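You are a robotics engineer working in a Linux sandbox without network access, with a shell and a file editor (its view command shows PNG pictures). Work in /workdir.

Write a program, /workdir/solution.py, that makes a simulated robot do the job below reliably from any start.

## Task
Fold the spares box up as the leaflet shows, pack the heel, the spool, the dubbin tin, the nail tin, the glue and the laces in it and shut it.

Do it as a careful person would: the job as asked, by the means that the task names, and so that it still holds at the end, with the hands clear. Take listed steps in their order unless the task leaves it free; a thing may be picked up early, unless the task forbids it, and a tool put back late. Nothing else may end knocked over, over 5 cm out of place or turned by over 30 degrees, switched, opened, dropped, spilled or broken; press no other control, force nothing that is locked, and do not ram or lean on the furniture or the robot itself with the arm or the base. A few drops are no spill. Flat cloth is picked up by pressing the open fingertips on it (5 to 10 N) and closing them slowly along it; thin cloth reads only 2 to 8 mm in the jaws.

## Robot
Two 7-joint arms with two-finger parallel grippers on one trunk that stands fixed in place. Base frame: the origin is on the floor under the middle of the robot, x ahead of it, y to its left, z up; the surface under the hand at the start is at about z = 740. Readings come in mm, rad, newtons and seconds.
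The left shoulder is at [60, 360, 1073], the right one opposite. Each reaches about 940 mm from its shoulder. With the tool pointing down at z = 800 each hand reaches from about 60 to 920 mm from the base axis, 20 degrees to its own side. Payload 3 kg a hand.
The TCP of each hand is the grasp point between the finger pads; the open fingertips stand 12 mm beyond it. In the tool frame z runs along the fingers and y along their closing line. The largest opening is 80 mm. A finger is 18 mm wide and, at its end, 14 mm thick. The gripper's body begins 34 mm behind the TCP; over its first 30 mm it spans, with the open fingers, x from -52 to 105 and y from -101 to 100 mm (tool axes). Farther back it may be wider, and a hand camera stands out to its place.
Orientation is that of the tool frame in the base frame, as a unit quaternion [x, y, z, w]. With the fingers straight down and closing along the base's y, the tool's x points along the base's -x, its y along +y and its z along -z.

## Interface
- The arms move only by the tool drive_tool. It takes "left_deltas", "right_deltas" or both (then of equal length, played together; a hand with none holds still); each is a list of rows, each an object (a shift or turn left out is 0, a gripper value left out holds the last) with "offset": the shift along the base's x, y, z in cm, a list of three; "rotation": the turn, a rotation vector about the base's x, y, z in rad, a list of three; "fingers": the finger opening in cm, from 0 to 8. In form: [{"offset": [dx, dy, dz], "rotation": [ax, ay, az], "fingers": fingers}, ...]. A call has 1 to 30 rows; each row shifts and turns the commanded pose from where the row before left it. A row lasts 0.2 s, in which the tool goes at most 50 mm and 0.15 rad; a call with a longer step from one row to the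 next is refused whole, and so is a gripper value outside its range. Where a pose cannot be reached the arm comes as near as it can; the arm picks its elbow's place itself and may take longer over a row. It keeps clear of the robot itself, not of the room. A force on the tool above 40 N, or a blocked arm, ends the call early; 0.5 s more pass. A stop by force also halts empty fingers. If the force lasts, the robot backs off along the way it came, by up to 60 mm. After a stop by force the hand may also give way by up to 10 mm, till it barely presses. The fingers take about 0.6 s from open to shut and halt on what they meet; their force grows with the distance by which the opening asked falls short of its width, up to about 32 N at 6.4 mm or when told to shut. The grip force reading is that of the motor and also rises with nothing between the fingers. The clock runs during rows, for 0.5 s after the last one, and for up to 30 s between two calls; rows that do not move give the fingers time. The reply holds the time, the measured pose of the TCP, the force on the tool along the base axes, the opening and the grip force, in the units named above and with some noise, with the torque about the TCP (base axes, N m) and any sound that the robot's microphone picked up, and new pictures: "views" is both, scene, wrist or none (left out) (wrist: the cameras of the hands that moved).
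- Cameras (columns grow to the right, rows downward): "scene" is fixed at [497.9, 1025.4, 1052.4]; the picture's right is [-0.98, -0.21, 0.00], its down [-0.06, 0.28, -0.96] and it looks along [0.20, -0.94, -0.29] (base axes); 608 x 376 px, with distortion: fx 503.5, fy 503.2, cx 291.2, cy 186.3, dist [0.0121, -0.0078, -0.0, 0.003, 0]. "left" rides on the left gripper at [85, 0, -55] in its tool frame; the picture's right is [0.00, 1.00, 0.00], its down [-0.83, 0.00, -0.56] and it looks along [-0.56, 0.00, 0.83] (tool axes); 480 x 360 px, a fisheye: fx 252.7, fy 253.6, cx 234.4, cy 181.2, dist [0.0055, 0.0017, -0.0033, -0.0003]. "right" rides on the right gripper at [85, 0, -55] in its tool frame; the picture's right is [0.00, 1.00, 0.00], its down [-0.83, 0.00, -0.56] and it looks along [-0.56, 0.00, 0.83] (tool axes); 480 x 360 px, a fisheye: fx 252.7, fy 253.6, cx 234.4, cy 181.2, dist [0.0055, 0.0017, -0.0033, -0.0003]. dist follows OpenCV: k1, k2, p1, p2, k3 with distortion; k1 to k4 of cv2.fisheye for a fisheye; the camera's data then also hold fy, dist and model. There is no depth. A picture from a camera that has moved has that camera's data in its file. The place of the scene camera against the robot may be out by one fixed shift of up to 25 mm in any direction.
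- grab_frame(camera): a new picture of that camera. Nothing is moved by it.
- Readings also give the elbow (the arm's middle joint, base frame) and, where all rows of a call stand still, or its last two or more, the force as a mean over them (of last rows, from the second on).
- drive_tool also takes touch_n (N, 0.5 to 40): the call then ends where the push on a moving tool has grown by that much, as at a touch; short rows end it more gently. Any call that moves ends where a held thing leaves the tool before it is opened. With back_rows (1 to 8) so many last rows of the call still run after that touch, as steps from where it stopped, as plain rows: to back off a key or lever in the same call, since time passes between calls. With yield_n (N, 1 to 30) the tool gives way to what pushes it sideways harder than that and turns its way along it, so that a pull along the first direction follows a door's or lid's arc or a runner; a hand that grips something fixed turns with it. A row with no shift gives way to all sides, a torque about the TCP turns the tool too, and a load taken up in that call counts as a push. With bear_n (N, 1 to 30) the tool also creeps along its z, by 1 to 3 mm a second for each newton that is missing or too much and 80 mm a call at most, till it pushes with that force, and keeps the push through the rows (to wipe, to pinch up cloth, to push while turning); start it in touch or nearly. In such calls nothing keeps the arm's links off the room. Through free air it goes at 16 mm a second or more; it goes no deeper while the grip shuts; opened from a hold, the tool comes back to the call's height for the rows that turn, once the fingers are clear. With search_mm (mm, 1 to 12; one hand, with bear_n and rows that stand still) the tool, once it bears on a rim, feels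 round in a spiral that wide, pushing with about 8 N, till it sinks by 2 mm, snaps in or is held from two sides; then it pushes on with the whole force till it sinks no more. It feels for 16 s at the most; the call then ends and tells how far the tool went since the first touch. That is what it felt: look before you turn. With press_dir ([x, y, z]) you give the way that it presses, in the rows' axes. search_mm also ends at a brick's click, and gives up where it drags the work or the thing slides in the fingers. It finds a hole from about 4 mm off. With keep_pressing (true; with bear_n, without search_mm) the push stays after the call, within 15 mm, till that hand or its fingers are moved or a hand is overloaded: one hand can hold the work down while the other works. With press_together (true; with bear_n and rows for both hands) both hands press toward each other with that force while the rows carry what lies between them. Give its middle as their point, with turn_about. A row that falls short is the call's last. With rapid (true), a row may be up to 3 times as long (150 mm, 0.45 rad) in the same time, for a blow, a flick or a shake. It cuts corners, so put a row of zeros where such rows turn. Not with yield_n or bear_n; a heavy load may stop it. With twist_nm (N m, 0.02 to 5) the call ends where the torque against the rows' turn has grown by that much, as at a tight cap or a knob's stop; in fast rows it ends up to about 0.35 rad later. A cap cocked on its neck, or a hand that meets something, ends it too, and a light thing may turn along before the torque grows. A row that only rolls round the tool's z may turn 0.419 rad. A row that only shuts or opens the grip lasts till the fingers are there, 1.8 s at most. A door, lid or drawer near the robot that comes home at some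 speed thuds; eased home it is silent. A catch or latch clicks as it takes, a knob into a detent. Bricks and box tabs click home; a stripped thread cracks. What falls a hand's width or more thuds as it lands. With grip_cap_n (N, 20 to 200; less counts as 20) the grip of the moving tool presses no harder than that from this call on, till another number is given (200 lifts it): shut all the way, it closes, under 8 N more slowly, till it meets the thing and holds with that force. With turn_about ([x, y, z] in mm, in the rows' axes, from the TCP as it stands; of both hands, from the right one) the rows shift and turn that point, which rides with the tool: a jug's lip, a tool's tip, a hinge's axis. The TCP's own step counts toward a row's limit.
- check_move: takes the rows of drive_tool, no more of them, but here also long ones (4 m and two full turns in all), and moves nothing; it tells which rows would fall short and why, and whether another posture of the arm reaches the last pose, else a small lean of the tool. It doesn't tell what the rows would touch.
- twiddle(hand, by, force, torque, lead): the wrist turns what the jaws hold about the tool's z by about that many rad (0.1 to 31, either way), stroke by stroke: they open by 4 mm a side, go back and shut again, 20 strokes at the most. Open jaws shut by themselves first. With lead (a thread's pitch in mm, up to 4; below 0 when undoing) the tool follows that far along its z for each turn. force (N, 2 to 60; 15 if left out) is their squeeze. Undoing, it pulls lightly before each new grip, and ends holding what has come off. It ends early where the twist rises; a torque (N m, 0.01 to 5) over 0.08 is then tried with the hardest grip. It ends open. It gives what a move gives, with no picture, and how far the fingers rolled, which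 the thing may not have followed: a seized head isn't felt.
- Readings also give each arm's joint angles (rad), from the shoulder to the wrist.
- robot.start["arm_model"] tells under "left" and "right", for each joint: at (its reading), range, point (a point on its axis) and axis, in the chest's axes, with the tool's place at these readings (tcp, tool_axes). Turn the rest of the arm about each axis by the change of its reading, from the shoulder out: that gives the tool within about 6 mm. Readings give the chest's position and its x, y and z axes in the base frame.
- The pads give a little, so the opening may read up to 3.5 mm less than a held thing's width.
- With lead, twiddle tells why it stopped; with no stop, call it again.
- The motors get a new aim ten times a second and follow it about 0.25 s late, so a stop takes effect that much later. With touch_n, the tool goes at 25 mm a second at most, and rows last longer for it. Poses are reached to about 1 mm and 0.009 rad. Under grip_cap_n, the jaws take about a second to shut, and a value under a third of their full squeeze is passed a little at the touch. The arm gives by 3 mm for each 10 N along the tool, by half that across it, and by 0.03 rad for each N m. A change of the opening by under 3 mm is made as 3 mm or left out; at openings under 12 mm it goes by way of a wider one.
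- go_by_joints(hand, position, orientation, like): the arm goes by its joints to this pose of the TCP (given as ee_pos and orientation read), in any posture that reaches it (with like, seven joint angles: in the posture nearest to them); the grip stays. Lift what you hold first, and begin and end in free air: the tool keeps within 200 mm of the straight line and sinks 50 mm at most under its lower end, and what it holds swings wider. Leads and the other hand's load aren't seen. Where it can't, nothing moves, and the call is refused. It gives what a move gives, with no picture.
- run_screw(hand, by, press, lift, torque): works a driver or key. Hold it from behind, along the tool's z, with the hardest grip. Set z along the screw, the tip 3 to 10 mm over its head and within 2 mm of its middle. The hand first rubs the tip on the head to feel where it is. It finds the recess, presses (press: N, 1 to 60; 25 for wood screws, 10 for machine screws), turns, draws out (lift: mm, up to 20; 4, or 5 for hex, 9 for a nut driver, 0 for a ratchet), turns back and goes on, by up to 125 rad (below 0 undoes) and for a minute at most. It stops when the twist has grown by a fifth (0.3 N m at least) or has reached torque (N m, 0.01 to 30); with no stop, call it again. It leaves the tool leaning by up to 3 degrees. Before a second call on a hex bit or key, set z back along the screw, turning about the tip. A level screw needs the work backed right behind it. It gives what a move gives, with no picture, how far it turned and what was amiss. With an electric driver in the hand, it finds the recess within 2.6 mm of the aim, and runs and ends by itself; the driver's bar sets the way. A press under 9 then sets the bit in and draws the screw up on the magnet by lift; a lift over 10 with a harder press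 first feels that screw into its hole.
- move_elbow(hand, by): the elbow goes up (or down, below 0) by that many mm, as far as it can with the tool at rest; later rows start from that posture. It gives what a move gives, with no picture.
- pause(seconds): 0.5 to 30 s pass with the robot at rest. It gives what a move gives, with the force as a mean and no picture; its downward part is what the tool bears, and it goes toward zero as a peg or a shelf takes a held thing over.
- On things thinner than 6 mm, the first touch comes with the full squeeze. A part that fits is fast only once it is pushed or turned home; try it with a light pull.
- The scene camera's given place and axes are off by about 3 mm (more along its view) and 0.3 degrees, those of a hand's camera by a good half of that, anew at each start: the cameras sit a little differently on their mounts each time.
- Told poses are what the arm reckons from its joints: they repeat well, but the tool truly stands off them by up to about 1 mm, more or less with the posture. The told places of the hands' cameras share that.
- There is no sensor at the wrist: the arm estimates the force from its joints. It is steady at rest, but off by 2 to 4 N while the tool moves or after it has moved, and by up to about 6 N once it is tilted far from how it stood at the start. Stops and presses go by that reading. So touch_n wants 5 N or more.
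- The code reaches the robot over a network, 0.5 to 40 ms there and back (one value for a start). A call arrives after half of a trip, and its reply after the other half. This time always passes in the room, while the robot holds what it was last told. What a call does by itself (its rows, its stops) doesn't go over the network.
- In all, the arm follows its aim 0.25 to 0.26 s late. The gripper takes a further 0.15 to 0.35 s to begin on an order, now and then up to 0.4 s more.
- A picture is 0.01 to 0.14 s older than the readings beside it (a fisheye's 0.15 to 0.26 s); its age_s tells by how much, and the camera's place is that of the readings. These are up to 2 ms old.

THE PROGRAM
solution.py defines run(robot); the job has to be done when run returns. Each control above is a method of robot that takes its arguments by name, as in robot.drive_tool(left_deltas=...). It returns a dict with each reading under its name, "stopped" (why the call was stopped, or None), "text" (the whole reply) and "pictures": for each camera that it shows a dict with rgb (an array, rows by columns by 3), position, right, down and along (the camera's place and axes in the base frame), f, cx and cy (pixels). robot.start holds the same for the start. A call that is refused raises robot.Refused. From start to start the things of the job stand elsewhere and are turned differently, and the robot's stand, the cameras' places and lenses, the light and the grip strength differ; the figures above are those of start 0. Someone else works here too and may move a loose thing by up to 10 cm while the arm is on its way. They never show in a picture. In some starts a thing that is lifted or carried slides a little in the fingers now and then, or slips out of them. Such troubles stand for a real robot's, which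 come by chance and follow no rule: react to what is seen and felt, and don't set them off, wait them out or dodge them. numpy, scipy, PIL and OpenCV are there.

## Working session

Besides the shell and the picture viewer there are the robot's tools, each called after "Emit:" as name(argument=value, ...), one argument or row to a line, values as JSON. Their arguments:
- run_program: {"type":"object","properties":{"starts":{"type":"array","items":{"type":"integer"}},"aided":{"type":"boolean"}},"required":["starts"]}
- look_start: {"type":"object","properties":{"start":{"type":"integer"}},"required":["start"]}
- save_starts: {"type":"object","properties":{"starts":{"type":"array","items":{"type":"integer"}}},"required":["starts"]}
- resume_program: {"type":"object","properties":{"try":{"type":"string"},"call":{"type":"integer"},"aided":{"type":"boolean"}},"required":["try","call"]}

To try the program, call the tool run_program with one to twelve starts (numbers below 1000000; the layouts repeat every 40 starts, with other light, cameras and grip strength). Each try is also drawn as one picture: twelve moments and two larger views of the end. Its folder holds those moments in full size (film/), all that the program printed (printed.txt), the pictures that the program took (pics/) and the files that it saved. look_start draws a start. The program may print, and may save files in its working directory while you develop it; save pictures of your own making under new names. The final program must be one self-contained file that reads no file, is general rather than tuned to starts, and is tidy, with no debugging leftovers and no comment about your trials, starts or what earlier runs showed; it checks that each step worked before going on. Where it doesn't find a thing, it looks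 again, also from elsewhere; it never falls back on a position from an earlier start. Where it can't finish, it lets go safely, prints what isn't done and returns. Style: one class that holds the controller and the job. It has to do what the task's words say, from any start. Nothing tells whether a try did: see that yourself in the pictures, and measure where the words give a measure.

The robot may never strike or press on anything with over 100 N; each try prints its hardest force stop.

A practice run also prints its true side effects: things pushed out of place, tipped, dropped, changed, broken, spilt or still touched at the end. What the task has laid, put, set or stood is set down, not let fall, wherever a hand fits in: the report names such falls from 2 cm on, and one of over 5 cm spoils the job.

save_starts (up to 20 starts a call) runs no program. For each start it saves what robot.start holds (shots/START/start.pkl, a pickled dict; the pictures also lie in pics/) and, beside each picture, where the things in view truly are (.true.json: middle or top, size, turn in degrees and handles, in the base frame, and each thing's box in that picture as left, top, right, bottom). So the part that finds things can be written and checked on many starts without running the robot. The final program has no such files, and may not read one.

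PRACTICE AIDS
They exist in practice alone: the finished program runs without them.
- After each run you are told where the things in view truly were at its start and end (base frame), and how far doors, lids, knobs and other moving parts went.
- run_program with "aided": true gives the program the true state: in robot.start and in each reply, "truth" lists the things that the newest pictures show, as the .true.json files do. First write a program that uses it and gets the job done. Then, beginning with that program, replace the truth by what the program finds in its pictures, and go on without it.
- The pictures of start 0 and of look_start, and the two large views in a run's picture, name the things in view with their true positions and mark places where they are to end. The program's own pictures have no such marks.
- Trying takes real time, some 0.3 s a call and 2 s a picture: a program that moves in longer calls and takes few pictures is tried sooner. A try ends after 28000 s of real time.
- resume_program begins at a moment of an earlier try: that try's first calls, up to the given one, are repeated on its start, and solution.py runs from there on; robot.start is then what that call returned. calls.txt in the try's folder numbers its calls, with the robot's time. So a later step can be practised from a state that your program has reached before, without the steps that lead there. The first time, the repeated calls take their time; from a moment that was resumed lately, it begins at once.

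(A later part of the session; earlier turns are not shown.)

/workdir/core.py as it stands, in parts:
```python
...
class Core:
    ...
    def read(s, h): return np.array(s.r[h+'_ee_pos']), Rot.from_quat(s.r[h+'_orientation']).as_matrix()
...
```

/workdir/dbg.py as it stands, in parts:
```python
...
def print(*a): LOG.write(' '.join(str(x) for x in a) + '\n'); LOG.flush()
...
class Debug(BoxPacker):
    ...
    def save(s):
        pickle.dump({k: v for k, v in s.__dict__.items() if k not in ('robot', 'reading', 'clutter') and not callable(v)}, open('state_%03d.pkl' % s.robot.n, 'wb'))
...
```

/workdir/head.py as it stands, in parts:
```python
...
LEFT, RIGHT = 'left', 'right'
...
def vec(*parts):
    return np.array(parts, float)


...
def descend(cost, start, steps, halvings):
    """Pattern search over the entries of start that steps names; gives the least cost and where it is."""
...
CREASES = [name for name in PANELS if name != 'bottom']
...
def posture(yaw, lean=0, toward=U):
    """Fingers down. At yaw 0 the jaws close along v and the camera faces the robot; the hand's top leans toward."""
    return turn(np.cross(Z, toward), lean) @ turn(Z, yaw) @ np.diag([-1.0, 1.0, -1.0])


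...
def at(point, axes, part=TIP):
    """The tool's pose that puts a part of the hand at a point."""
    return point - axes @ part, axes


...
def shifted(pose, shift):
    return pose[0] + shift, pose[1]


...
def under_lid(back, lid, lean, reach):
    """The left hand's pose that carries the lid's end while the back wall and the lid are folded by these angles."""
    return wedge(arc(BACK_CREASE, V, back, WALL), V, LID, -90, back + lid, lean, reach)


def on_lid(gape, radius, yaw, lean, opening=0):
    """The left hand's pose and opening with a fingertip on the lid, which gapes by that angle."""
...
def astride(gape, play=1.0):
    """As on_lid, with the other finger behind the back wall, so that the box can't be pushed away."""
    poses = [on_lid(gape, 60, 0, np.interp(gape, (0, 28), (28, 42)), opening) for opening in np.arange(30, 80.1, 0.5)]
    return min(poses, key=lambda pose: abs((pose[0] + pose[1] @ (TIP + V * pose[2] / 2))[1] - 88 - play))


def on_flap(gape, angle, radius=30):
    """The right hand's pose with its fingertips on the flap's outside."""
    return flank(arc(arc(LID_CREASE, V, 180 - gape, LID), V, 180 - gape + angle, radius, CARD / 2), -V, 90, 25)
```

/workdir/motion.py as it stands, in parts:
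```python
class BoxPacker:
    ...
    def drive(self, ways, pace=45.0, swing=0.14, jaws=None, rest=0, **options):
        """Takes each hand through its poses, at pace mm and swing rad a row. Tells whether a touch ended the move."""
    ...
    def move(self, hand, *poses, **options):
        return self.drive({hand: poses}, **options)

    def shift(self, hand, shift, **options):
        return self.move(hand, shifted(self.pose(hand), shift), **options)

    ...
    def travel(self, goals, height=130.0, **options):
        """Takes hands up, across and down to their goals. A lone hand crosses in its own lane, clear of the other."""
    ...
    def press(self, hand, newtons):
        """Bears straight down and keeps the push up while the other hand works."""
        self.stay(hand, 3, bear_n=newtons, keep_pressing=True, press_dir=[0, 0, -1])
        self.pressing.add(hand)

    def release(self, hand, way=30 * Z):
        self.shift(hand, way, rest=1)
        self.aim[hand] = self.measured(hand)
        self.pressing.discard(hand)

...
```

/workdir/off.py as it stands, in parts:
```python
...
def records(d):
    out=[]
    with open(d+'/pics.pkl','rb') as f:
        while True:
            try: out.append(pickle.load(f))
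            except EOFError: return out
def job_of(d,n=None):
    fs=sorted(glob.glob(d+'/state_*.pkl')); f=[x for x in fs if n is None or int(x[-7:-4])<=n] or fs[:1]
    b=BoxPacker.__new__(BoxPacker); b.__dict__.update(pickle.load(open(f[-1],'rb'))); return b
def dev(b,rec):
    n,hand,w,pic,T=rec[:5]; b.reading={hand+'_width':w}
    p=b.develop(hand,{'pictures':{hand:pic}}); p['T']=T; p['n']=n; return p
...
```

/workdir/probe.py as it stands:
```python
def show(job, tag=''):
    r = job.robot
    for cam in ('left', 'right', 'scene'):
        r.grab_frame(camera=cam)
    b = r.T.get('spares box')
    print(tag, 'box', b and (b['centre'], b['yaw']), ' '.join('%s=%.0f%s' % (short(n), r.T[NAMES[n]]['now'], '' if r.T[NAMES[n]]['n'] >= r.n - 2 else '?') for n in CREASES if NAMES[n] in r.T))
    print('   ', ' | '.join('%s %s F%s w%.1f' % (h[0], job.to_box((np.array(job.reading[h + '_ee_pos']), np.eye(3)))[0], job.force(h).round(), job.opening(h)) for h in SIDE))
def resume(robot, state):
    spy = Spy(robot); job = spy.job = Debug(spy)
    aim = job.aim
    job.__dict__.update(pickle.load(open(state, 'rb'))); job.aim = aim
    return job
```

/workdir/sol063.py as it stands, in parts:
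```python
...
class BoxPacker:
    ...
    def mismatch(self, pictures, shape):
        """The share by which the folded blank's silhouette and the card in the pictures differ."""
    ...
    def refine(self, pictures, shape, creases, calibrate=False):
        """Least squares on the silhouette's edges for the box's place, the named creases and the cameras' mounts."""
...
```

```bash
cd /workdir && sed -n 266,276p job.py; cat dbg.py probe.py x1.py build.sh sm2.sh; ls runs/069_start71; tail -8 runs/069_start71/log.txt; tail -40 runs/069_start71/trace.txt
```

```text
                              np.interp(angle, (12, 30, 70), (4, 9, 18))) for angle in angles]

            self.travel({hand: shifted(ways([12])[0], out * 8)}, height=110, jaws=0)
            self.move(hand, *ways((12, 20, 30, 40, 50, 60, 70, 78)), pace=6)
            self.move(hand, *ways(np.linspace(89, 165, 8)), pace=10, rest=20 if sv > 0 else 2)
            self.move(hand, *ways(np.linspace(148, 80, 5)), pace=14)
            self.shift(hand, out * 20 + 60 * Z)
        self.travel({hand: at(vec(0, 240 * sv, 150), posture(-45 * sv))})

    def raise_side(self, su):
        """Starts a side by pushing on its ear's edge, then wedges it upright."""


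# ---- practice only ----
import sys, time, pickle, traceback
np.set_printoptions(precision=1, suppress=True, linewidth=200)
LOG = open('log.txt', 'w')
def print(*a): LOG.write(' '.join(str(x) for x in a) + '\n'); LOG.flush()
NAMES = {n: 'spares box ' + {'flap': 'lid flap'}.get(n, n.replace('near', 'left').replace('far', 'right').replace('wing', 'lid wing')) for n in CREASES}
def short(n): return ''.join(w[0] for w in n.split()).upper() + ('l' if n == 'flap' else '')
def fk(m, q):
    P = np.array(m['point'], float); A = np.array(m['axis'], float); t = np.array(m['tcp'], float); R = np.array(m['tool_axes'], float).T
    for i in range(7):
        r = Rotation.from_rotvec(A[i]/np.linalg.norm(A[i])*(q[i]-m['at'][i])).as_matrix(); o = P[i].copy()
        P[i+1:] = (P[i+1:]-o) @ r.T + o; A[i+1:] = A[i+1:] @ r.T; t = r @ (t-o) + o; R = r @ R
    return P + (0, 0, 1073), A, t + (0, 0, 1073), R
def seg(a, b, c, d):
    s = np.linspace(0, 1, 15)[:, None]; X = a+(b-a)*s; Y = c+(d-c)*s
    return np.linalg.norm(X[:, None]-Y[None], axis=2).min()
def pts(m, q):
    P,A,t,R=fk(m,q); z=R[:,2]; x=R[:,0]; y=R[:,1]
    return dict(fore=(P[3],P[4]), j7=(t-z*250,t-z*110), w6=(P[4]-A[5]*60,P[4]+A[5]*60), l6=(P[4],t-z*207), bulge=(t-z*135+y*55,)*2, hand=(t-z*70-y*75,t-z*70+y*75), cam=(t-z*62+x*92,)*2)
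RAD=dict(fore=60,j7=48,w6=55,l6=55,bulge=35,hand=35,cam=22)
def clear(M, r):
    key = [k for k in r if k.startswith('left_joint')][0][4:]
    a,b=pts(M['left'],r['left'+key]),pts(M['right'],r['right'+key])
    return sorted((round(seg(*a[i],*b[j])-RAD[i]-RAD[j]),i,j) for i in a for j in b)[:2], np.round(r['left'+key],2).tolist(), np.round(r['right'+key],2).tolist()
class Spy:
    def __init__(s, robot): s.r = robot; s.start = robot.start; s.Refused = robot.Refused; s.T = {}; s.n = 0; s.note(robot.start); s.last = robot.start; s.M = robot.start.get('arm_model') or __import__('json').load(open('/workdir/runs/043_start20/model.json'))
    def note(s, r):
        for t in r.get('truth', []): s.T[t['name']] = dict(t, n=s.n)
        return r
    def grab_frame(s, **k): s.n += 1; return s.note(s.r.grab_frame(**k))
    def go_by_joints(s, **k):
        s.n += 1; r = s.r.go_by_joints(**k); TR.write('%d %.0f untwist:0 %s %s\n' % (s.n, r['time_s'], k['hand'], r['stopped'] or '')); JT.write('%d %s\n' % (s.n, clear(s.M, r))); return r
    def drive_tool(s, **k):
        s.n += 1; r = s.last = s.r.drive_tool(**k)
        f = sys._getframe(1)
        while f.f_code.co_name in ('drive', 'move', 'shift', 'stay', 'travel', 'press', 'release', 'carry', 'slide'): f = f.f_back
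        stop = r['stopped'] or ''
        TR.write('%d %.0f %s:%d %s %s %s\n' % (s.n, r['time_s'], f.f_code.co_name, f.f_lineno, ' | '.join('%s %s F%s w%.1f' % (h[0], s.job.to_box((np.array(r[h + '_ee_pos']), np.eye(3)))[0], (s.job.axes.T @ r[h + '_ft_force']).round(), r[h + '_width']) for h in SIDE if h + '_deltas' in k), stop[:60], r.get('heard') or '')); TR.flush()
        c = clear(s.M, r); JT.write('%d %s\n' % (s.n, c)); JT.flush()
        if stop and 'as was asked' not in stop: print('  STOP call', s.n, f.f_code.co_name, stop[:120])
        if r.get('heard'): print('  heard', r['heard'], f.f_code.co_name)
        return r
TR = open('trace.txt', 'w'); JT = open('joints.txt', 'w')
class Debug(BoxPacker):
    def develop(s, hand, reply):
        p = BoxPacker.develop(s, hand, reply); p['n'] = s.robot.n
        with open('pics.pkl', 'ab') as f: pickle.dump((s.robot.n, hand, s.reading[hand + '_width'], reply['pictures'][hand], dict(s.robot.T), sys._getframe(3).f_code.co_name), f)
        return p
    def save(s):
        pickle.dump({k: v for k, v in s.__dict__.items() if k not in ('robot', 'reading', 'clutter') and not callable(v)}, open('state_%03d.pkl' % s.robot.n, 'wb'))
    def adopt(s, shape, misses):
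        ok = BoxPacker.adopt(s, shape, misses); T = s.robot.T; b = T.get('spares box')
        txt = ' '.join('%s=%.0f' % (short(n), shape[n]) + ('(%.0f)' % T[NAMES[n]]['now'] if T.get(NAMES[n], {'n': -9})['n'] >= s.robot.n - 1 else '') for n in CREASES if abs(shape[n]) > 4 or abs(T.get(NAMES[n], {}).get('now', 0)) > 4)
        print('%d %.0fs' % (s.robot.n, s.reading['time_s']), 'box' if ok else 'REJECT', '%.0f %.0f %.1f' % (shape['x'], shape['y'], shape['yaw']), 'err %.1f %.1f %.1f' % (shape['x'] - b['centre'][0], shape['y'] - b['centre'][1], shape['yaw'] - b['yaw']) if b else '', 'n%d m%.2f' % (len(misses), np.median(abs(misses))), txt)
        s.save(); return ok
    def map_table(s, *a):
        BoxPacker.map_table(s, *a); l = s.robot.T.get('leaflet')
        print('edge', s.table_edge, 'leaflet', s.leaflet[:, 0].min(), l and (l['centre'][0] - 96, l['yaw']), 'mount', s.mount[LEFT], s.mount[RIGHT])
    def missed(s, hand):
        m = BoxPacker.missed(s, hand)
        if m > 4 and not s.reading['stopped'] and sys._getframe(1).f_locals.get('options', {}).get('bear_n') is None:
            d = [{'offset': list((s.aim[hand][0] - s.measured(hand)[0]) / 10), 'rotation': list(Rotation.from_matrix(s.aim[hand][1] @ s.measured(hand)[1].T).as_rotvec())}]
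            s.robot.n += 1; why = s.robot.r.check_move(**{hand + '_deltas': d})['text'][:140].replace('\n', ' ')
            print('  MISS call', s.robot.n - 1, hand, '%.0f' % m, why)
        return m
    def find(s, name, picture):
        r = BoxPacker.find(s, name, picture); s.shares = getattr(s, 'shares', []) + ['%.2f' % r[0]]; return r
    def spot(s, name, pictures):
        s.shares = []; ok = BoxPacker.spot(s, name, pictures); t = s.robot.T.get(name)
        print('  %d spot' % s.robot.n, name, *s.shares, s.places[name][0][:2] if ok else 'NONE', ('err %s %.0f' % (s.places[name][0][:2] - t['centre'][:2], (s.places[name][1] - t['yaw'] + 90) % 180 - 90) if ok else t['centre']) if t else '')
        return ok
    def step(s, what, *a):
        print('STEP', what, s.robot.n); return BoxPacker.step(s, what, *a)
    def withdraw(s):
        print('  withdraw', s.robot.n, repr(sys.exc_info()[1])[:110]); BoxPacker.withdraw(s)
def run(robot):
    spy = Spy(robot); job = spy.job = Debug(spy)
    try: job.run()
    except Exception: print(traceback.format_exc())
    print('END %.0fs cpu %.0fs' % (job.reading['time_s'], time.process_time()))

def show(job, tag=''):
    r = job.robot
    for cam in ('left', 'right', 'scene'):
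        r.grab_frame(camera=cam)
    b = r.T.get('spares box')
    print(tag, 'box', b and (b['centre'], b['yaw']), ' '.join('%s=%.0f%s' % (short(n), r.T[NAMES[n]]['now'], '' if r.T[NAMES[n]]['n'] >= r.n - 2 else '?') for n in CREASES if NAMES[n] in r.T))
    print('   ', ' | '.join('%s %s F%s w%.1f' % (h[0], job.to_box((np.array(job.reading[h + '_ee_pos']), np.eye(3)))[0], job.force(h).round(), job.opening(h)) for h in SIDE))
def resume(robot, state):
    spy = Spy(robot); job = spy.job = Debug(spy)
    aim = job.aim
    job.__dict__.update(pickle.load(open(state, 'rb'))); job.aim = aim
    return job
def run(robot):
    job = resume(robot, '/workdir/runs/063_start33/state_209.pkl')
    job.pressing.add(LEFT); job.close_sides = lambda: None
    try:
        job.step('lock the front wall', job.lock_front, lambda shape: True, TRAY, SPRUNG)
    except Exception: print(traceback.format_exc())
#!/bin/sh
# build.sh [extra.py ...] : solution.py = parts (+ practice files)
cat head.py motion.py vision.py job.py "$@" > solution.py && python3 -m py_compile solution.py && wc -l solution.py
#!/bin/sh
./sm.sh $1 | grep -v "\(squeeze\|roll\)_front stopped in row .* (right hand): the held\|STEP lock\|^edge\|STEP slide the blank" | awk '/^== /{printf "\n%s ", $2; next} /^The box is/{printf "OK "; next} /^END/{printf "%s", $2; next} {printf "\n   %s", substr($0,1,150)}' | grep -v "^   [0-9]* [0-9]*s box [0-9]* 1[01][0-9] -\?0\.. \(err [-0-9. ]* \)\?n2[0-9]* m0\... *\(NFE=1. NBE=1.\)\? *$"; echo
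calls.txt
film
film.png
joints.txt
log.txt
pics
pics.pkl
printed.txt
solution.py
state_006.pkl
state_061.pkl
state_074.pkl
state_088.pkl
state_103.pkl
state_118.pkl
state_136.pkl
state_154.pkl
state_168.pkl
state_183.pkl
state_206.pkl
state_249.pkl
state_265.pkl
state_279.pkl
state_295.pkl
state_309.pkl
state_322.pkl
state_414.pkl
state_434.pkl
trace.txt
  398 spot glue 0.04 [519.  -33.1] err [-0.  -0.1] 0
  400 spot laces 0.04 [ 654.5 -252.5] err [-1.5 -1.5] 0
  411 spot laces 0.10 [641.9 -30.4] err [-1.1  1.6] 0
414 803s box 581 0 -0.2 err -1.5 -0.6 -0.2 n166 m0.29 FW=90(90) WT=88(86) IW=91(94) BW=37 L=7(5) Fl=54(56) NW=95(94) NS=89 NFE=90(90) NBE=93 FW=97(95) FS=89 FFE=90 FBE=93
STEP shut the lid 414
434 850s box 583 3 -0.1 err -1.3 -0.4 -0.1 n202 m0.24 FW=90(89) WT=88(86) IW=91(94) BW=94 L=94(78) Fl=85(90) NW=95(94) NS=89 NFE=90(90) NBE=93 FW=97 FS=89 FFE=90(90) FBE=93
The box is folded, packed and shut.
END 850s cpu 13s
388 764 pick:818 r [ -86.7 -252.2   74.7] F[-2. -1.  1.] w45.8  
389 767 pick:819 r [ -86.3 -252.7   20.9] F[-3. -2. -1.] w45.8  
390 769 pick:822 r [ -86.4 -252.8   20.2] F[-3. -3. -0.] w28.9  
391 770 pick:826 r [ -86.7 -252.7   50.7] F[-1. -4. -0.] w28.9  
392 773 pack:935 r [-61.7 -33.   48.2] F[-2. -3.  1.] w28.9  
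393 774 set_down:837 r [-61.5 -33.   31.8] F[-2. -2.  0.] w28.9  
394 776 set_down:838 r [-61.6 -33.3  23. ] F[-3. -3.  1.] w28.9 stopped in row 4 (right hand): the force on the tool changed 
395 778 set_down:843 r [-61.6 -33.3  23. ] F[-3. -3.  0.] w38.0  
396 779 set_down:844 r [-61.9 -33.6 122.7] F[-1. -1. -1.] w38.0  
397 780 photograph:598 r [-60.4 -33.2 129.7] F[-0. -2.  1.] w80.1  
399 783 photograph:598 r [  73.9 -253.3  129.4] F[-3. -2.  0.] w80.1  
401 784 pick:818 r [  74.4 -251.7   74.7] F[-1. -2.  2.] w46.0  
402 787 pick:819 r [  73.9 -252.4   20.4] F[-1. -1.  0.] w46.0  
403 789 pick:822 r [  73.8 -252.5   20.2] F[-1. -2.  0.] w28.9  
404 790 pick:826 r [  73.4 -252.4   50.3] F[-2. -2.  0.] w28.9  
405 793 pack:935 r [ 60.8 -33.3  48.2] F[-2. -2.  0.] w28.9  
406 794 set_down:837 r [ 61.3 -33.1  31.8] F[-2. -3. -0.] w28.9  
407 796 set_down:838 r [ 61.3 -33.3  23. ] F[-1. -2.  1.] w28.9 stopped in row 4 (right hand): the force on the tool changed 
408 797 set_down:843 r [ 61.3 -33.3  23. ] F[-1. -2.  1.] w38.0  
409 798 set_down:844 r [ 61.  -32.9 123. ] F[-3. -1. -1.] w38.0  
410 800 photograph:598 r [ 60.9 -32.9 130. ] F[-3. -3. -1.] w80.1  
412 803 photograph:598 l [ -1.2 302.9 269.3] F[ 1. -0. -3.] w0.0 | r [   0.1 -199.9  229.8] F[-1. -1.  2.] w0.0  
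415 805 shut:1223 r [  0.2 -87.1  83. ] F[-4. -0.  2.] w60.1  
416 807 shut:1224 r [  0.4 -87.7  70.6] F[-2.  1.  2.] w60.1 stopped in row 7 (right hand): the force on the tool changed 
417 808 shut:1225 r [  1.4 -88.   70.4] F[-4. -1. 18.] w60.1  
418 811 shut:1229 l [ -0.8 326.5 108.1] F[-1. -2. -2.] w0.0  
419 818 shut:1230 l [ -0.   34.2 182.2] F[-1.  2. -3.] w0.0  
420 819 shut:1230 l [  0.5  10.7 165.8] F[-0.  2. -1.] w0.0  
421 825 shut:1231 l [ 0.  84.6 71.6] F[-1.  4. -1.] w79.8  
422 827 shut:1231 l [ 0.1 72.4 68.6] F[-0.  3. -2.] w73.6  
423 828 shut:1233 r [  0.4 -87.5  72. ] F[-3. -0.  1.] w60.1  
424 828 shut:1234 r [  -0.3 -132.5   72.2] F[-4. -1.  0.] w60.1  
425 830 shut:1236 r [   0.7 -100.2  134.1] F[-2. -1. -0.] w60.1  
426 836 shut:1238 l [ 0.3 68.8 61.3] F[-3.  5.  7.] w74.1 | r [  0.1 -86.4  77.6] F[-3. -3.  2.] w60.1  
427 838 shut:1239 r [   0.3 -126.8   87.5] F[-2. -2. -0.] w60.1  
428 841 shut:1240 l [ 1.7 65.8 63.8] F[-10.   8.  35.] w74.1  
429 843 shut:1241 l [ 1.6 70.  63.7] F[-4. -3. 24.] w74.4  
430 844 shut:1242 l [ 0.2 84.7 70.2] F[ 1.  1. -4.] w71.0  
431 846 shut:1243 l [  0.4 184.4 209.3] F[ 1. -0. -5.] w71.0  
432 850 photograph:598 l [  0.2 302.8 269.2] F[-2. -2. -3.] w0.0 | r [   0.9 -200.   231.5] F[-1. -1.  2.] w0.0  
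```

View /workdir/runs/069_start71/film.png

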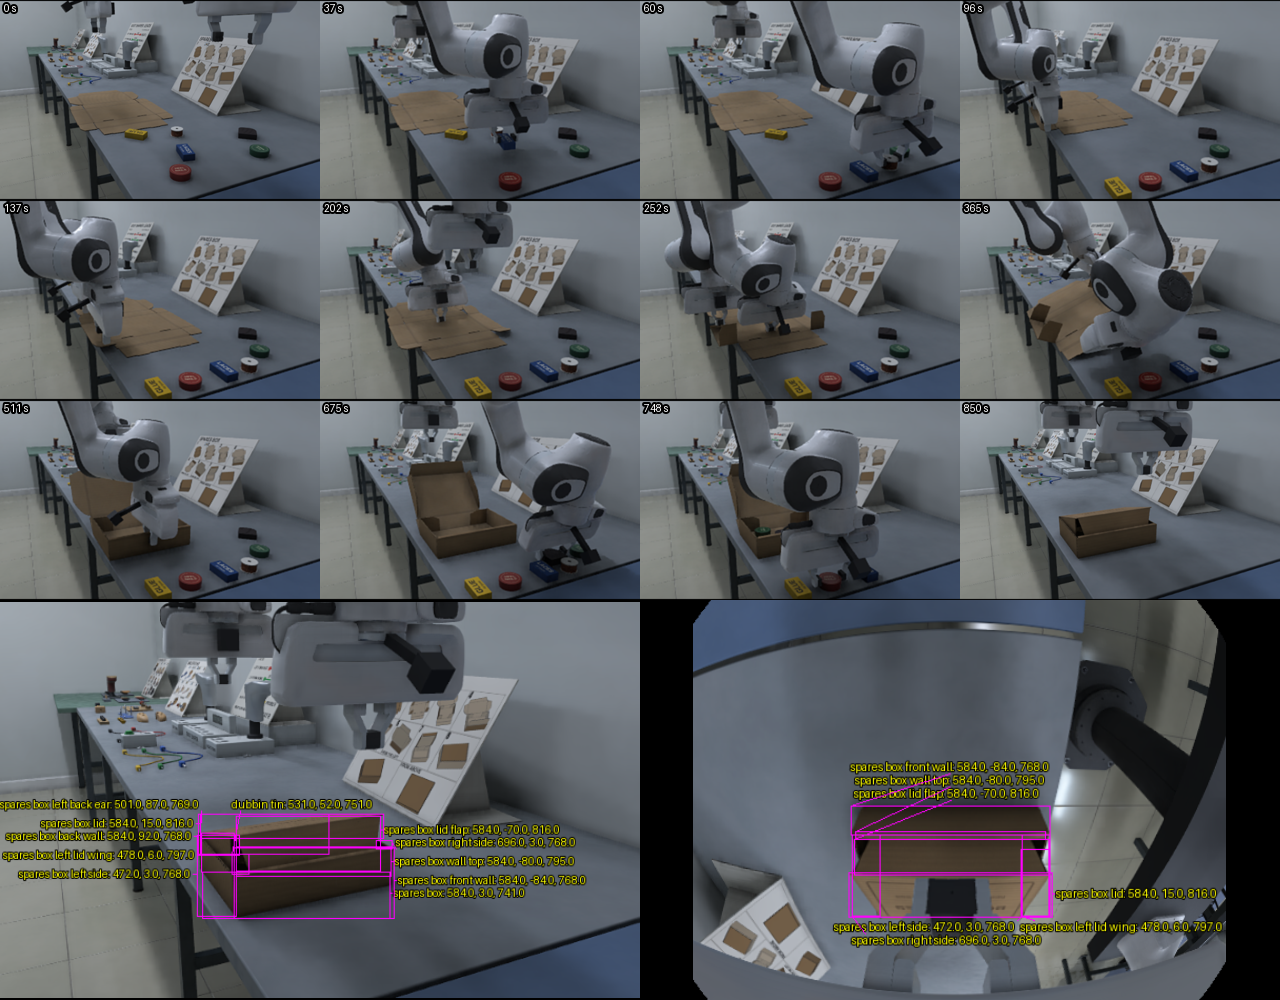

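```bash
cd /workdir && ls runs/069_start71/film runs/069_start71/pics | tail -30; for d in runs/069_*; do echo $d; grep "shut:123[8-9]\|shut:124[0-1]" $d/trace.txt | cut -d' ' -f4- ; done | head -70
```

```text
395_right.json
395_right.png
397_right.json
397_right.png
409_right.json
409_right.png
411_right.json
411_right.png
422_right.json
422_right.png
424_right.json
424_right.png
436_right.json
436_right.png
438_right.json
438_right.png
449_right.json
449_right.png
451_right.json
451_right.png
463_right.json
463_right.png
465_left.json
465_left.png
466_right.json
466_right.png
486_left.json
486_left.png
487_right.json
487_right.png
runs/069_start145
l [ 2.1 66.5 58.1] F[1. 4. 6.] w74.1 | r [  0.2 -86.5  77.7] F[-0. -1.  1.] w59.7  
r [   0.8 -126.1   87.8] F[-1.  1. -1.] w59.7  
l [ 2.3 64.3 47.6] F[2. 1. 7.] w71.4  
l [ 1.8 72.6 50.2] F[ 1. -0. -0.] w71.1  
runs/069_start48
l [ 3.4 66.3 58.4] F[0. 4. 6.] w74.1 | r [  0.7 -86.7  77.9] F[-0.  0. -1.] w60.3  
r [  -0.1 -126.4   87.6] F[-0.  0. -1.] w60.3  
l [ 3.3 63.4 47.3] F[-0.  2.  5.] w71.5  
l [ 2.7 72.1 50. ] F[1. 1. 1.] w71.0  
runs/069_start60
l [ 2.1 66.4 58.1] F[2. 2. 5.] w73.8 | r [ -0.6 -86.3  76.6] F[-0. -1. -1.] w60.5  
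r [  -0.3 -126.6   87. ] F[ 0. -1.  1.] w60.5  
l [ 2.1 63.8 47.4] F[0. 0. 8.] w71.4  
l [ 1.  72.2 49.6] F[-0. -1. -0.] w71.0  
runs/069_start61
l [-0.2 66.  58. ] F[-1.  1.  8.] w73.9 | r [ -0.  -87.1  77.3] F[ 1.  2. -4.] w59.5  
r [  -1.1 -126.6   87.9] F[ 2.  2. -2.] w59.5  
l [-0.4 63.6 47.4] F[ 2. -1.  8.] w71.4  
l [-0.8 72.2 49.9] F[-1. -0.  3.] w70.7  
runs/069_start62
l [-0.2 65.5 58.3] F[0. 1. 2.] w74.1 | r [ -0.1 -87.6  76.9] F[ 2. -0.  3.] w59.8  
r [   0.2 -126.1   86.8] F[1. 2. 2.] w59.8  
l [ 0.4 63.  48.3] F[ 1. -3.  4.] w71.4  
l [-0.4 71.7 50.5] F[ 1. -1. -0.] w71.1  
runs/069_start64
l [ 1.4 66.7 58.6] F[1. 2. 6.] w73.9 | r [  0.3 -86.5  76.9] F[-2.  1.  0.] w60.0  
r [   0.  -126.4   87.7] F[-1.  0. -1.] w60.0  
l [ 1.3 64.3 47.7] F[ 2. -2.  5.] w71.3  
l [ 1.  73.  50.6] F[ 0. -1.  1.] w71.0  
runs/069_start69
l [ 1.8 66.3 58.3] F[0. 1. 4.] w73.8 | r [ -0.6 -87.2  77.3] F[-0.  1.  1.] w59.8  
r [  -0.3 -126.6   87.3] F[-0.  1.  2.] w59.8  
l [ 1.3 63.6 46.8] F[-1.  0.  4.] w71.4  
l [ 1.  72.  50.5] F[ 1. -1.  0.] w71.0  
runs/069_start70
l [-1.4 66.4 58.2] F[0. 5. 3.] w73.7 | r [ -0.4 -86.9  77.6] F[ 1. -1.  2.] w60.0  
r [  -0.2 -126.8   88. ] F[2. 1. 0.] w60.0  
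l [-1.3 63.6 47.4] F[-1.  3.  5.] w71.4  
l [-1.5 72.  49.8] F[-1.  1.  0.] w70.9  
runs/069_start71
l [ 0.3 68.8 61.3] F[-3.  5.  7.] w74.1 | r [  0.1 -86.4  77.6] F[-3. -3.  2.] w60.1  
r [   0.3 -126.8   87.5] F[-2. -2. -0.] w60.1  
l [ 1.7 65.8 63.8] F[-10.   8.  35.] w74.1  
l [ 1.6 70.  63.7] F[-4. -3. 24.] w74.4  
runs/069_start72
l [-0.2 66.5 58.1] F[-1.  3.  4.] w74.0 | r [ -0.2 -87.2  77.3] F[ 1. -1. -2.] w60.0  
r [  -0.  -126.9   87. ] F[ 1.  1. -2.] w60.0  
l [-0.3 63.7 47.5] F[ 0. -1.  4.] w71.2  
l [-1.  72.2 50.4] F[-1. -1.  1.] w71.0  
runs/069_start74
l [ 1.5 65.5 57.7] F[-0.  4.  5.] w74.1 | r [  0.1 -86.8  77.2] F[-3. -2.  2.] w60.1  
r [   0.7 -126.6   87. ] F[-2.  2.  2.] w60.1  
l [ 1.7 63.6 47.6] F[-1.  2.  6.] w71.4  
l [ 1.5 71.4 50.5] F[1. 2. 0.] w71.0  
runs/069_start76
l [-0.7 66.9 57.9] F[1. 0. 3.] w73.8 | r [ -0.2 -86.   77.4] F[ 0. -0.  3.] w59.8  
r [  -0.4 -126.6   87.3] F[0. 2. 1.] w59.8  
l [-1.  64.8 47.5] F[1. 0. 5.] w71.1  
l [-1.  72.4 50.1] F[ 1. -1. -0.] w70.9  
```

```bash
cd /workdir && for d in runs/069_* runs/068_*; do echo $d $(grep -B1 -A3 "STEP shut" $d/log.txt | grep " box " | sed 's/n[0-9]* m.*BW/BW/; s/NS=.*//' ); done; python3 - <<'E'
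from PIL import Image
import glob
fs=['runs/069_start71/pics/486_left.png','runs/069_start71/pics/487_right.png']+sorted(glob.glob('runs/069_start72/pics/*.png'))[-2:]
ims=[Image.open(f).convert('RGB') for f in fs]
W=Image.new('RGB',(1440,1080))
for i,im in enumerate(ims): W.paste(im.resize((720,540)),((i%2)*720,(i//2)*540))
W.save('v.png')
E
```

```text
runs/069_start145 394 798s box 549 1 -0.2 err -0.6 0.2 -0.2 BW=41 L=3(6) Fl=62(57) NW=95(94) 414 847s box 549 3 -0.2 err 0.2 0.4 -0.2 BW=86 L=93(94) Fl=86(86) NW=95 The box is folded, packed and shut.
runs/069_start48 394 794s box 543 2 0.3 err -0.3 -0.2 0.3 BW=42 L=3(6) Fl=61(58) NW=96(95) 414 842s box 543 2 0.5 err 0.1 0.3 0.5 BW=88 L=93(94) Fl=86(86) NW=96(94) The box is folded, packed and shut.
runs/069_start60 402 803s box 632 0 -0.6 err -0.2 -0.7 -0.6 BW=42 L=2(6) Fl=61(59) NW=96(95) 422 851s box 631 0 -0.4 err -0.9 -0.7 -0.4 BW=88 L=93(94) Fl=86(86) NW=96(95) The box is folded, packed and shut.
runs/069_start61 430 852s box 583 -0 0.2 err -0.5 -1.2 0.2 BW=40 L=5(6) Fl=60(59) NW=96(94) 450 900s box 583 2 0.4 err 0.7 0.0 0.4 BW=86 L=93(94) Fl=86(86) NW=96(94) The box is folded, packed and shut.
runs/069_start62 373 761s box 412 -3 0.6 err 0.9 0.6 -0.4 BW=42 L=1(6) Fl=63(58) NW=96(94) 393 809s box 412 -4 0.9 err 0.6 -0.5 -0.1 BW=89 L=93(93) Fl=86(86) NW=96 The box is folded, packed and shut.
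runs/069_start64 410 811s box 631 -1 -0.1 err -0.7 -0.6 -0.1 BW=40 L=4(6) Fl=61(58) NW=97(95) 430 858s box 630 0 -0.2 err -0.6 -0.8 -0.2 BW=90 L=93(94) Fl=86(86) NW=97(95) The box is folded, packed and shut.
runs/069_start69 422 840s box 561 0 -0.0 err 0.1 0.4 -0.0 BW=41 L=4(6) Fl=63(58) NW=96(94) 442 888s box 561 0 -0.5 err 0.2 -0.7 -0.5 BW=88 L=93(94) Fl=86(85) NW=96 The box is folded, packed and shut.
runs/069_start70 386 776s box 490 2 0.1 err -0.1 0.5 0.1 BW=39 L=5(6) Fl=61(57) NW=97(95) 407 827s box 490 3 -0.1 err -0.3 0.9 -0.1 BW=87 L=93(94) Fl=86(86) NW=97(95) The box is folded, packed and shut.
runs/069_start71 414 803s box 581 0 -0.2 err -1.5 -0.6 -0.2 BW=37 L=7(5) Fl=54(56) NW=95(94) 434 850s box 583 3 -0.1 err -1.3 -0.4 -0.1 BW=94 L=94(78) Fl=85(90) NW=95(94) The box is folded, packed and shut.
runs/069_start72 426 851s box 583 -0 0.1 err -0.8 -1.2 0.1 BW=41 L=3(6) Fl=61(59) NW=93(93) 446 900s box 584 0 0.3 err -0.4 -0.7 0.3 BW=93 L=95(94) Fl=84(86) NW=93 The box is folded, packed and shut.
runs/069_start74 400 787s box 507 2 -0.2 err -0.2 0.6 -0.2 BW=39 L=5(6) Fl=59(59) NW=98(96) 420 836s box 507 3 -0.1 err -0.3 0.7 -0.1 BW=87 L=93(94) Fl=86(86) NW=98 The box is folded, packed and shut.
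runs/069_start76 402 810s box 583 1 -0.3 err -1.1 0.8 -0.3 BW=39 L=6(6) Fl=55(56) NW=95(94) 422 858s box 583 4 -0.4 err 0.1 0.9 -0.4 BW=88 L=93(94) Fl=86(86) NW=95 The box is folded, packed and shut.
runs/068_start43 399 807s box 566 -1 -0.1 err 1.1 -0.6 -0.1 BW=42 L=1(6) Fl=63(59) NW=97(96) 419 856s box 566 -1 -0.1 err 1.4 -0.7 -0.1 BW=88 L=93(94) Fl=86(85) NW=97 The box is folded, packed and shut.
runs/068_start44 405 801s box 508 -1 -0.3 err -0.4 -1.2 -0.3 BW=41 L=3(6) Fl=63(59) NW=97(95) 425 849s box 508 -2 -0.4 err -0.2 -1.3 -0.4 BW=87 L=93(94) Fl=86(86) NW=97 The box is folded, packed and shut.
runs/068_start45 420 834s box 583 1 0.1 err -0.2 0.3 0.1 BW=43 L=2(7) Fl=60(60) NW=97(96) 440 883s box 583 -0 0.3 err -0.3 -0.0 0.3 BW=88 L=93(94) Fl=86(86) NW=97 The box is folded, packed and shut.
runs/068_start46 429 863s box 583 0 -0.1 err 0.1 -0.6 -0.1 BW=39 L=6(6) Fl=61(60) NW=96(95) 449 911s box 582 2 -0.1 err -0.5 -0.4 -0.1 BW=89 L=93(94) Fl=86(86) NW=96 The box is folded, packed and shut.
runs/068_start47 450 884s box 583 0 -0.1 err 0.5 0.2 -0.1 BW=39 L=6(6) Fl=63(58) NW=96(95) 470 933s box 583 1 -0.1 err 0.3 -0.6 -0.1 BW=88 L=93(94) Fl=86(85) NW=96 The box is folded, packed and shut.
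runs/068_start49 359 734s box 556 1 -0.3 err 0.4 -0.0 -0.3 BW=41 L=3(6) Fl=63(58) NW=97(95) 379 781s box 556 1 -0.4 err 0.4 -0.8 -0.4 BW=87 L=93(94) Fl=86(86) NW=97 The box is folded, packed and shut.
runs/068_start52 420 844s box 633 -2 -0.0 err -0.3 -2.2 -0.0 BW=30 L=19(11) Fl=61(59) NW=97(95) 440 892s box 633 -2 -0.0 err -0.4 -2.1 -0.0 BW=86 L=90(94) Fl=86(86) NW=97(95) The box is folded, packed and shut.
runs/068_start53 357 729s box 562 -2 -0.7 err -1.1 -0.5 0.3 BW=42 L=1(6) Fl=64(58) NW=94(93) 377 777s box 561 2 -0.7 err -1.6 0.0 0.3 BW=87 L=93(94) Fl=86(86) NW=94 The box is folded, packed and shut.
runs/068_start55 398 809s box 583 2 -0.0 err -0.2 0.2 -0.0 BW=43 L=2(7) Fl=61(59) NW=96(95) 418 858s box 583 3 -0.1 err -0.2 -0.4 -0.1 BW=88 L=93(94) Fl=86(86) NW=96 The box is folded, packed and shut.
runs/068_start56 408 832s box 562 -2 -0.9 err -0.8 -0.2 0.1 BW=44 L=-0(6) Fl=61(58) NW=97(96) 428 880s box 562 -2 -0.9 err -0.8 0.3 0.1 BW=86 L=93(94) Fl=86(86) NW=97 The box is folded, packed and shut.
runs/068_start57 412 835s box 631 1 -0.0 err -0.3 0.6 -0.0 BW=41 L=3(6) Fl=63(58) NW=97(96) 432 884s box 631 2 0.2 err -0.4 0.1 0.2 BW=86 L=91(94) Fl=86(86) NW=97(95) The box is folded, packed and shut.
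runs/068_start58 423 838s box 582 -0 0.1 err -0.2 -0.1 0.1 BW=37 L=8(6) Fl=61(58) NW=96(95) 444 888s box 582 2 0.5 err -0.2 -0.2 0.5 BW=88 L=93(94) Fl=86(86) NW=96(95) The box is folded, packed and shut.
```

View /workdir/v.png

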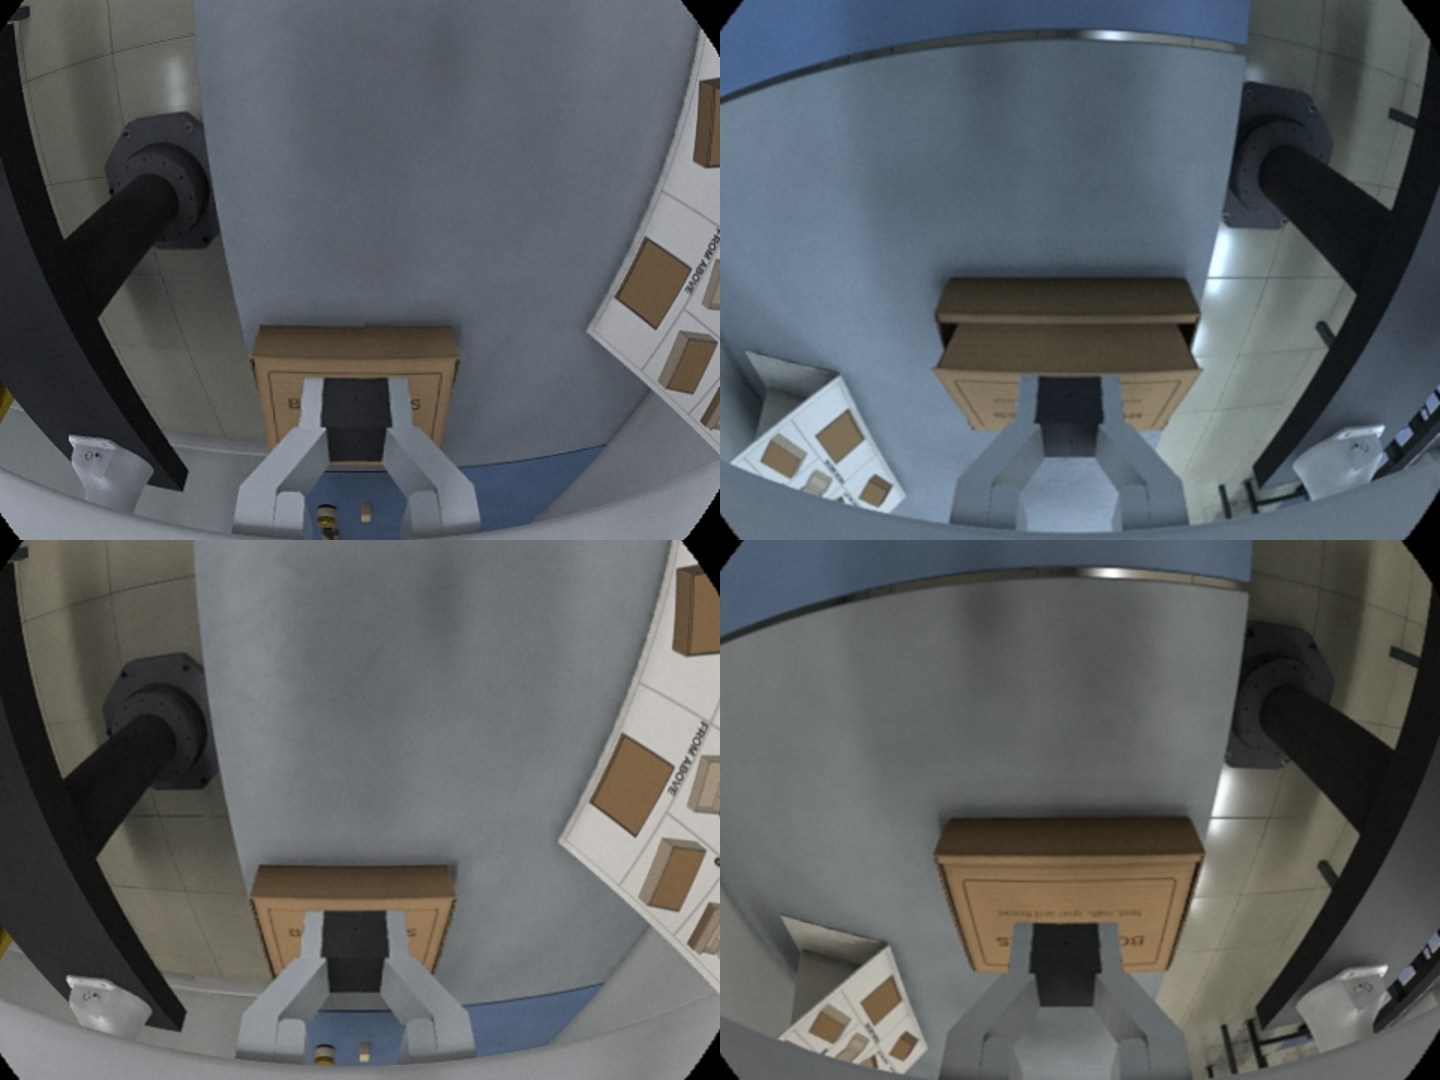

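```bash
cd /workdir && cat off.py | head -40; cat t16.py | head -40
```

```text
import pickle,glob,sys
exec(open('head.py').read()+open('motion.py').read()+open('vision.py').read()+open('job.py').read())
np.set_printoptions(precision=1,suppress=True,linewidth=200)
class R: pass
def records(d):
    out=[]
    with open(d+'/pics.pkl','rb') as f:
        while True:
            try: out.append(pickle.load(f))
            except EOFError: return out
def job_of(d,n=None):
    fs=sorted(glob.glob(d+'/state_*.pkl')); f=[x for x in fs if n is None or int(x[-7:-4])<=n] or fs[:1]
    b=BoxPacker.__new__(BoxPacker); b.__dict__.update(pickle.load(open(f[-1],'rb'))); return b
def dev(b,rec):
    n,hand,w,pic,T=rec[:5]; b.reading={hand+'_width':w}
    p=b.develop(hand,{'pictures':{hand:pic}}); p['T']=T; p['n']=n; return p
def crop(b,p,c,r=50,k=3,z=0,key='rgb'):
    g=np.dstack([*np.meshgrid(np.arange(c[0]+r,c[0]-r,-1/k),np.arange(c[1]+r,c[1]-r,-1/k),indexing='ij'),np.full((2*r*k,2*r*k),TABLE+z)])
    return sample(p[key],b.pixels(p,g))
def topix(c,r,k,pts): return np.stack([(c[1]+r-pts[:,1])*k,(c[0]+r-pts[:,0])*k],1)
exec(open('t15.py').read().split("if __name__")[0])
out={}
for s in range(40):
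    st=pickle.load(open(f'shots/{s}/start.pkl','rb')); T=layout(s); bx=T['spares box']
    class Rb: start=st
    b=BoxPacker(Rb); P=[b.develop(h,st) for h in SIDE]
    b.adopt(dict(dict.fromkeys(CREASES,0.),x=bx['centre'][0],y=bx['centre'][1],yaw=bx['yaw']),np.zeros(100)); b.map_table(*P)
    v=b.level_view(P[1]); rows=(MAP[:,0,0]>b.table_edge+30)&(MAP[:,0,0]<b.table_edge+200)
    blue=np.median(v['warm'][rows],axis=0)<-0.17; end=MAP[0,np.flatnonzero(blue&(MAP[0,:,1]<-150)).max(initial=0),1]
    e=T.get('suede eraser',{}).get('centre'); l=T.get('leaflet',{}).get('centre')
    out[s]=(b.table_edge,end,b.leaflet)
    print(s,b.table_edge,end,int(b.leaflet[:,0].min()),e and (e[0]-164,e[1]+192),l and l[0]-96,[n for n in SPARES if n not in T],end=' | ')
pickle.dump(out,open('tables.pkl','wb'))
```

```bash
cd /workdir && cat > t17.py <<'E'
exec(open('off.py').read())
for d in sys.argv[1:]:
    recs=records(d); n=recs[-1][0]
    b=job_of(d,n-5); P=[dev(b,r) for r in recs[-2:]]
    creases=[name for name in CREASES if name in ('back wall','lid','flap') or abs(b.shape[name])>4 and name not in b.settled]
    steps={'x':4,'y':4,'yaw':2,**dict.fromkeys(creases,8)}
    out=[]
    for g in ({'back wall':88,'lid':93,'flap':86},{'back wall':87,'lid':78,'flap':90},{'back wall':82,'lid':60,'flap':62}):
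        guess={**b.shape,**g}
        def cost(shape):
            strain=sum(abs(shape[name]-guess[name])+20*max(-4-shape[name],0) for name in creases)
            return b.mismatch(P,shape)+1e-4*strain
        c,s=descend(cost,descend(cost,guess,{'x':16,'y':16,'yaw':6},1)[1],steps,2)
        s2,m=b.refine(P,s,creases)
        out.append('%.4f %.0f %.0f %.0f -> %.0f %.0f %.0f n%d %.2f'%(c,s['back wall'],s['lid'],s['flap'],s2['back wall'],s2['lid'],s2['flap'],len(m),np.median(abs(m))))
    print(d[-11:],' | '.join(out))
E
python3 t17.py runs/069_start7* runs/069_start6[0-2]
```

```text
069_start70 0.4217 88 93 86 -> 87 93 86 n198 0.44 | 0.4227 99 78 90 -> 98 79 90 n221 0.54 | 0.4410 66 60 62 -> 81 66 62 n199 0.48
069_start71 0.2497 96 93 86 -> 94 94 85 n202 0.24 | 0.2266 87 78 90 -> 84 81 90 n237 0.20 | 0.2394 102 60 68 -> 95 68 68 n235 0.23
069_start72 0.2698 94 93 86 -> 93 95 84 n218 0.27 | 0.2704 99 78 90 -> 97 80 90 n223 0.32 | 0.2936 66 60 62 -> 79 65 62 n203 0.40
069_start74 0.4134 88 93 86 -> 87 93 86 n199 0.33 | 0.4153 99 78 90 -> 95 80 90 n247 0.37 | 0.4297 68 60 62 -> 81 66 62 n201 0.35
069_start76 0.4047 88 93 86 -> 88 93 86 n186 0.42 | 0.4060 99 78 90 -> 96 79 90 n208 0.37 | 0.4230 72 52 62 -> 83 55 62 n187 0.47
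069_start60 0.3581 92 93 86 -> 88 93 86 n194 0.42 | 0.3594 101 78 90 -> 96 81 90 n230 0.43 | 0.3730 110 60 70 -> 105 70 78 n244 0.37
069_start61 0.3400 88 93 86 -> 86 93 86 n197 0.30 | 0.3426 99 78 90 -> 97 80 90 n214 0.30 | 0.3656 66 60 62 -> 79 64 62 n191 0.36
069_start62 0.4140 92 93 86 -> 89 93 86 n199 0.39 | 0.4165 99 78 90 -> 91 87 90 n254 0.38 | 0.4309 110 60 70 -> 107 67 79 n265 0.42
```

```bash
cd /workdir; sed -n '410,420p' runs/069_start71/calls.txt | cut -c1-150; cat > x1.py <<'E'
def run(robot):
    job = resume(robot, '/workdir/runs/069_start71/state_414.pkl'); self = job
    try:
        self.travel({RIGHT: at(vec(0, -78, 76), posture(90, 53, -V))}, jaws=60)
        self.shift(RIGHT, -20 * Z, pace=3, touch_n=5)
        self.press(RIGHT, 18)
        way = [(30, 2, 40, 12), (45, 5, 40, 14), (60, 8, 35, 20), (75, 10, 30, 24), (90, 18, 30, 24), (90, 30, 30, 24), (90, 42, 30, 24)]
        self.travel({LEFT: shifted(under_lid(*way[0]), 45 * V)}, height=270, jaws=0)
        self.move(LEFT, *(under_lid(*point) for point in way), pace=12)
        self.move(LEFT, *(on_lid(46, 137, yaw, 30) for yaw in (-90, -60, -30, 0)), on_lid(40, 120, 0, 33, 40), on_lid(38, 110, 0, 33, 80),
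                  on_lid(35, 60, 0, 33, 80), astride(32, 8), astride(28, 6), astride(28), pace=8, rest=2)
        show(job, 'astride')
        self.shift(RIGHT, 9 * Z, rest=1)
        self.release(RIGHT, -45 * V)
        show(job, 'released')
        start = on_flap(28, 40)
        self.move(RIGHT, (vec(0, -135, start[0][2]), start[1]), start)
        for way in (((28, 55), (28, 70), (28, 85)), ((27, 106),), ((22, 106),), ((17, 106),), ((15, 107, 25),), ((13, 107, 20),), ((11, 107, 16),)):
            self.drive({LEFT: [astride(point[0]) for point in way], RIGHT: [on_flap(*point) for point in way]}, pace=3)
            show(job, str(way[-1]))
        self.shift(RIGHT, -40 * V + 10 * Z, pace=10)
        show(job, 'R away')
    except Exception: print(traceback.format_exc())
E
./build.sh dbg.py probe.py x1.py
```

```text
410 800.0 s drive_tool
411 800.0 s grab_frame
412 802.6 s drive_tool
413 802.6 s grab_frame
414 802.6 s grab_frame
415 805.3 s drive_tool
416 807.2 s drive_tool
417 808.5 s drive_tool
418 811.0 s drive_tool
419 817.5 s drive_tool
420 818.6 s drive_tool
1417 solution.py
```

Emit:
resume_program(
  try="069_start71",
  call=414,
  aided=true,
)

```text
start 71: the program ran to its end; ended at 841 s after 49 calls; force stops 0; side effects: spares box back is still touched; spares box lid is still touched; picture: runs/070_start71/film.png
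truly, at the start (base frame, mm): spares box middle [592.0, 272.0, 741.0], turned -1.0 degrees; heel middle [860.0, -107.0, 748.0], turned -132.0 degrees; spares box inside top [592.0, 274.0, 743.0], turned -1.0 degrees; spool middle [675.0, -17.0, 751.0], turned -175.0 degrees; dubbin tin middle [800.0, -211.0, 748.0], turned -97.0 degrees; nail tin middle [568.0, -216.0, 748.0], turned -15.0 degrees; glue middle [562.0, 22.0, 749.0], turned 132.0 degrees; laces middle [629.0, -137.0, 749.0], turned -103.0 degrees; spares box left side middle [454.0, 275.0, 741.0], turned to 0.0 degrees (shut 90.0, open 0.0); spares box left front ear middle [451.0, 163.0, 741.0], turned to -0.0 degrees (shut 90.0, open 0.0); spares box front wall middle [589.0, 159.0, 741.0], turned to -0.0 degrees (shut 90.0, open 0.0); spares box wall top middle [589.0, 129.0, 741.0], turned to -0.0 degrees (shut 90.0, open 0.0); spares box inner wall middle [588.0, 100.0, 741.0], turned to -0.0 degrees (shut 90.0, open 0.0); suede eraser middle [612.0, -482.0, 757.0], turned -90.0 degrees; spares box left back ear middle [457.0, 388.0, 741.0], turned to 0.0 degrees (shut 90.0, open 0.0); spares box back wall middle [595.0, 385.0, 741.0], turned to -0.0 degrees (shut 90.0, open 0.0)
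truly, at the end (base frame, mm): spares box middle [583.0, 0.0, 741.0], turned 0.0 degrees; dubbin tin middle [530.0, 49.0, 751.0], turned -99.0 degrees; spares box back wall middle [583.0, 88.0, 768.0], turned to 86.7 degrees (shut 90.0, open 0.0); spares box wall top middle [583.0, -83.0, 795.0], turned to 85.7 degrees (shut 90.0, open 0.0); spares box lid flap middle [583.0, -73.0, 806.0], turned to 92.5 degrees (shut 90.0, open 0.0); spares box lid middle [583.0, 10.0, 811.0], turned to 81.5 degrees (shut 90.0, open 0.0); spares box front wall middle [583.0, -87.0, 768.0], turned to 89.5 degrees (shut 90.0, open 0.0); spares box left back ear middle [500.0, 84.0, 769.0], turned to 89.4 degrees (shut 90.0, open 0.0); spares box left lid wing middle [477.0, 3.0, 792.0], turned to 93.7 degrees (shut 90.0, open 0.0); spares box left side middle [471.0, 1.0, 768.0], turned to 88.9 degrees (shut 90.0, open 0.0); spares box right side middle [695.0, 0.0, 768.0], turned to 88.9 degrees (shut 90.0, open 0.0)
truly, parts that move: spares box left side turns from 90 (shut) to 0 (open) degrees: 0 at the start, -0.6 to 91.1 on the way, 88.9 at the end; spares box left front ear turns from 90 (shut) to 0 (open) degrees: -0 at the start, -0.1 to 164.2 on the way, 89.6 at the end; spares box front wall turns from 90 (shut) to 0 (open) degrees: -0 at the start, -0 to 90.5 on the way, 89.5 at the end; spares box wall top turns from 90 (shut) to 0 (open) degrees: -0 at the start, -0 to 98.3 on the way, 85.7 at the end; spares box inner wall turns from 90 (shut) to 0 (open) degrees: -0 at the start, -0 to 110 on the way, 93.5 at the end; spares box left back ear turns from 90 (shut) to 0 (open) degrees: 0 at the start, 0 to 165.2 on the way, 89.4 at the end; spares box back wall turns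 from 90 (shut) to 0 (open) degrees: -0 at the start, -0.8 to 90.6 on the way, 86.7 at the end; spares box lid turns from 90 (shut) to 0 (open) degrees: 0 at the start, -1.5 to 81.5 on the way, 81.5 at the end
```

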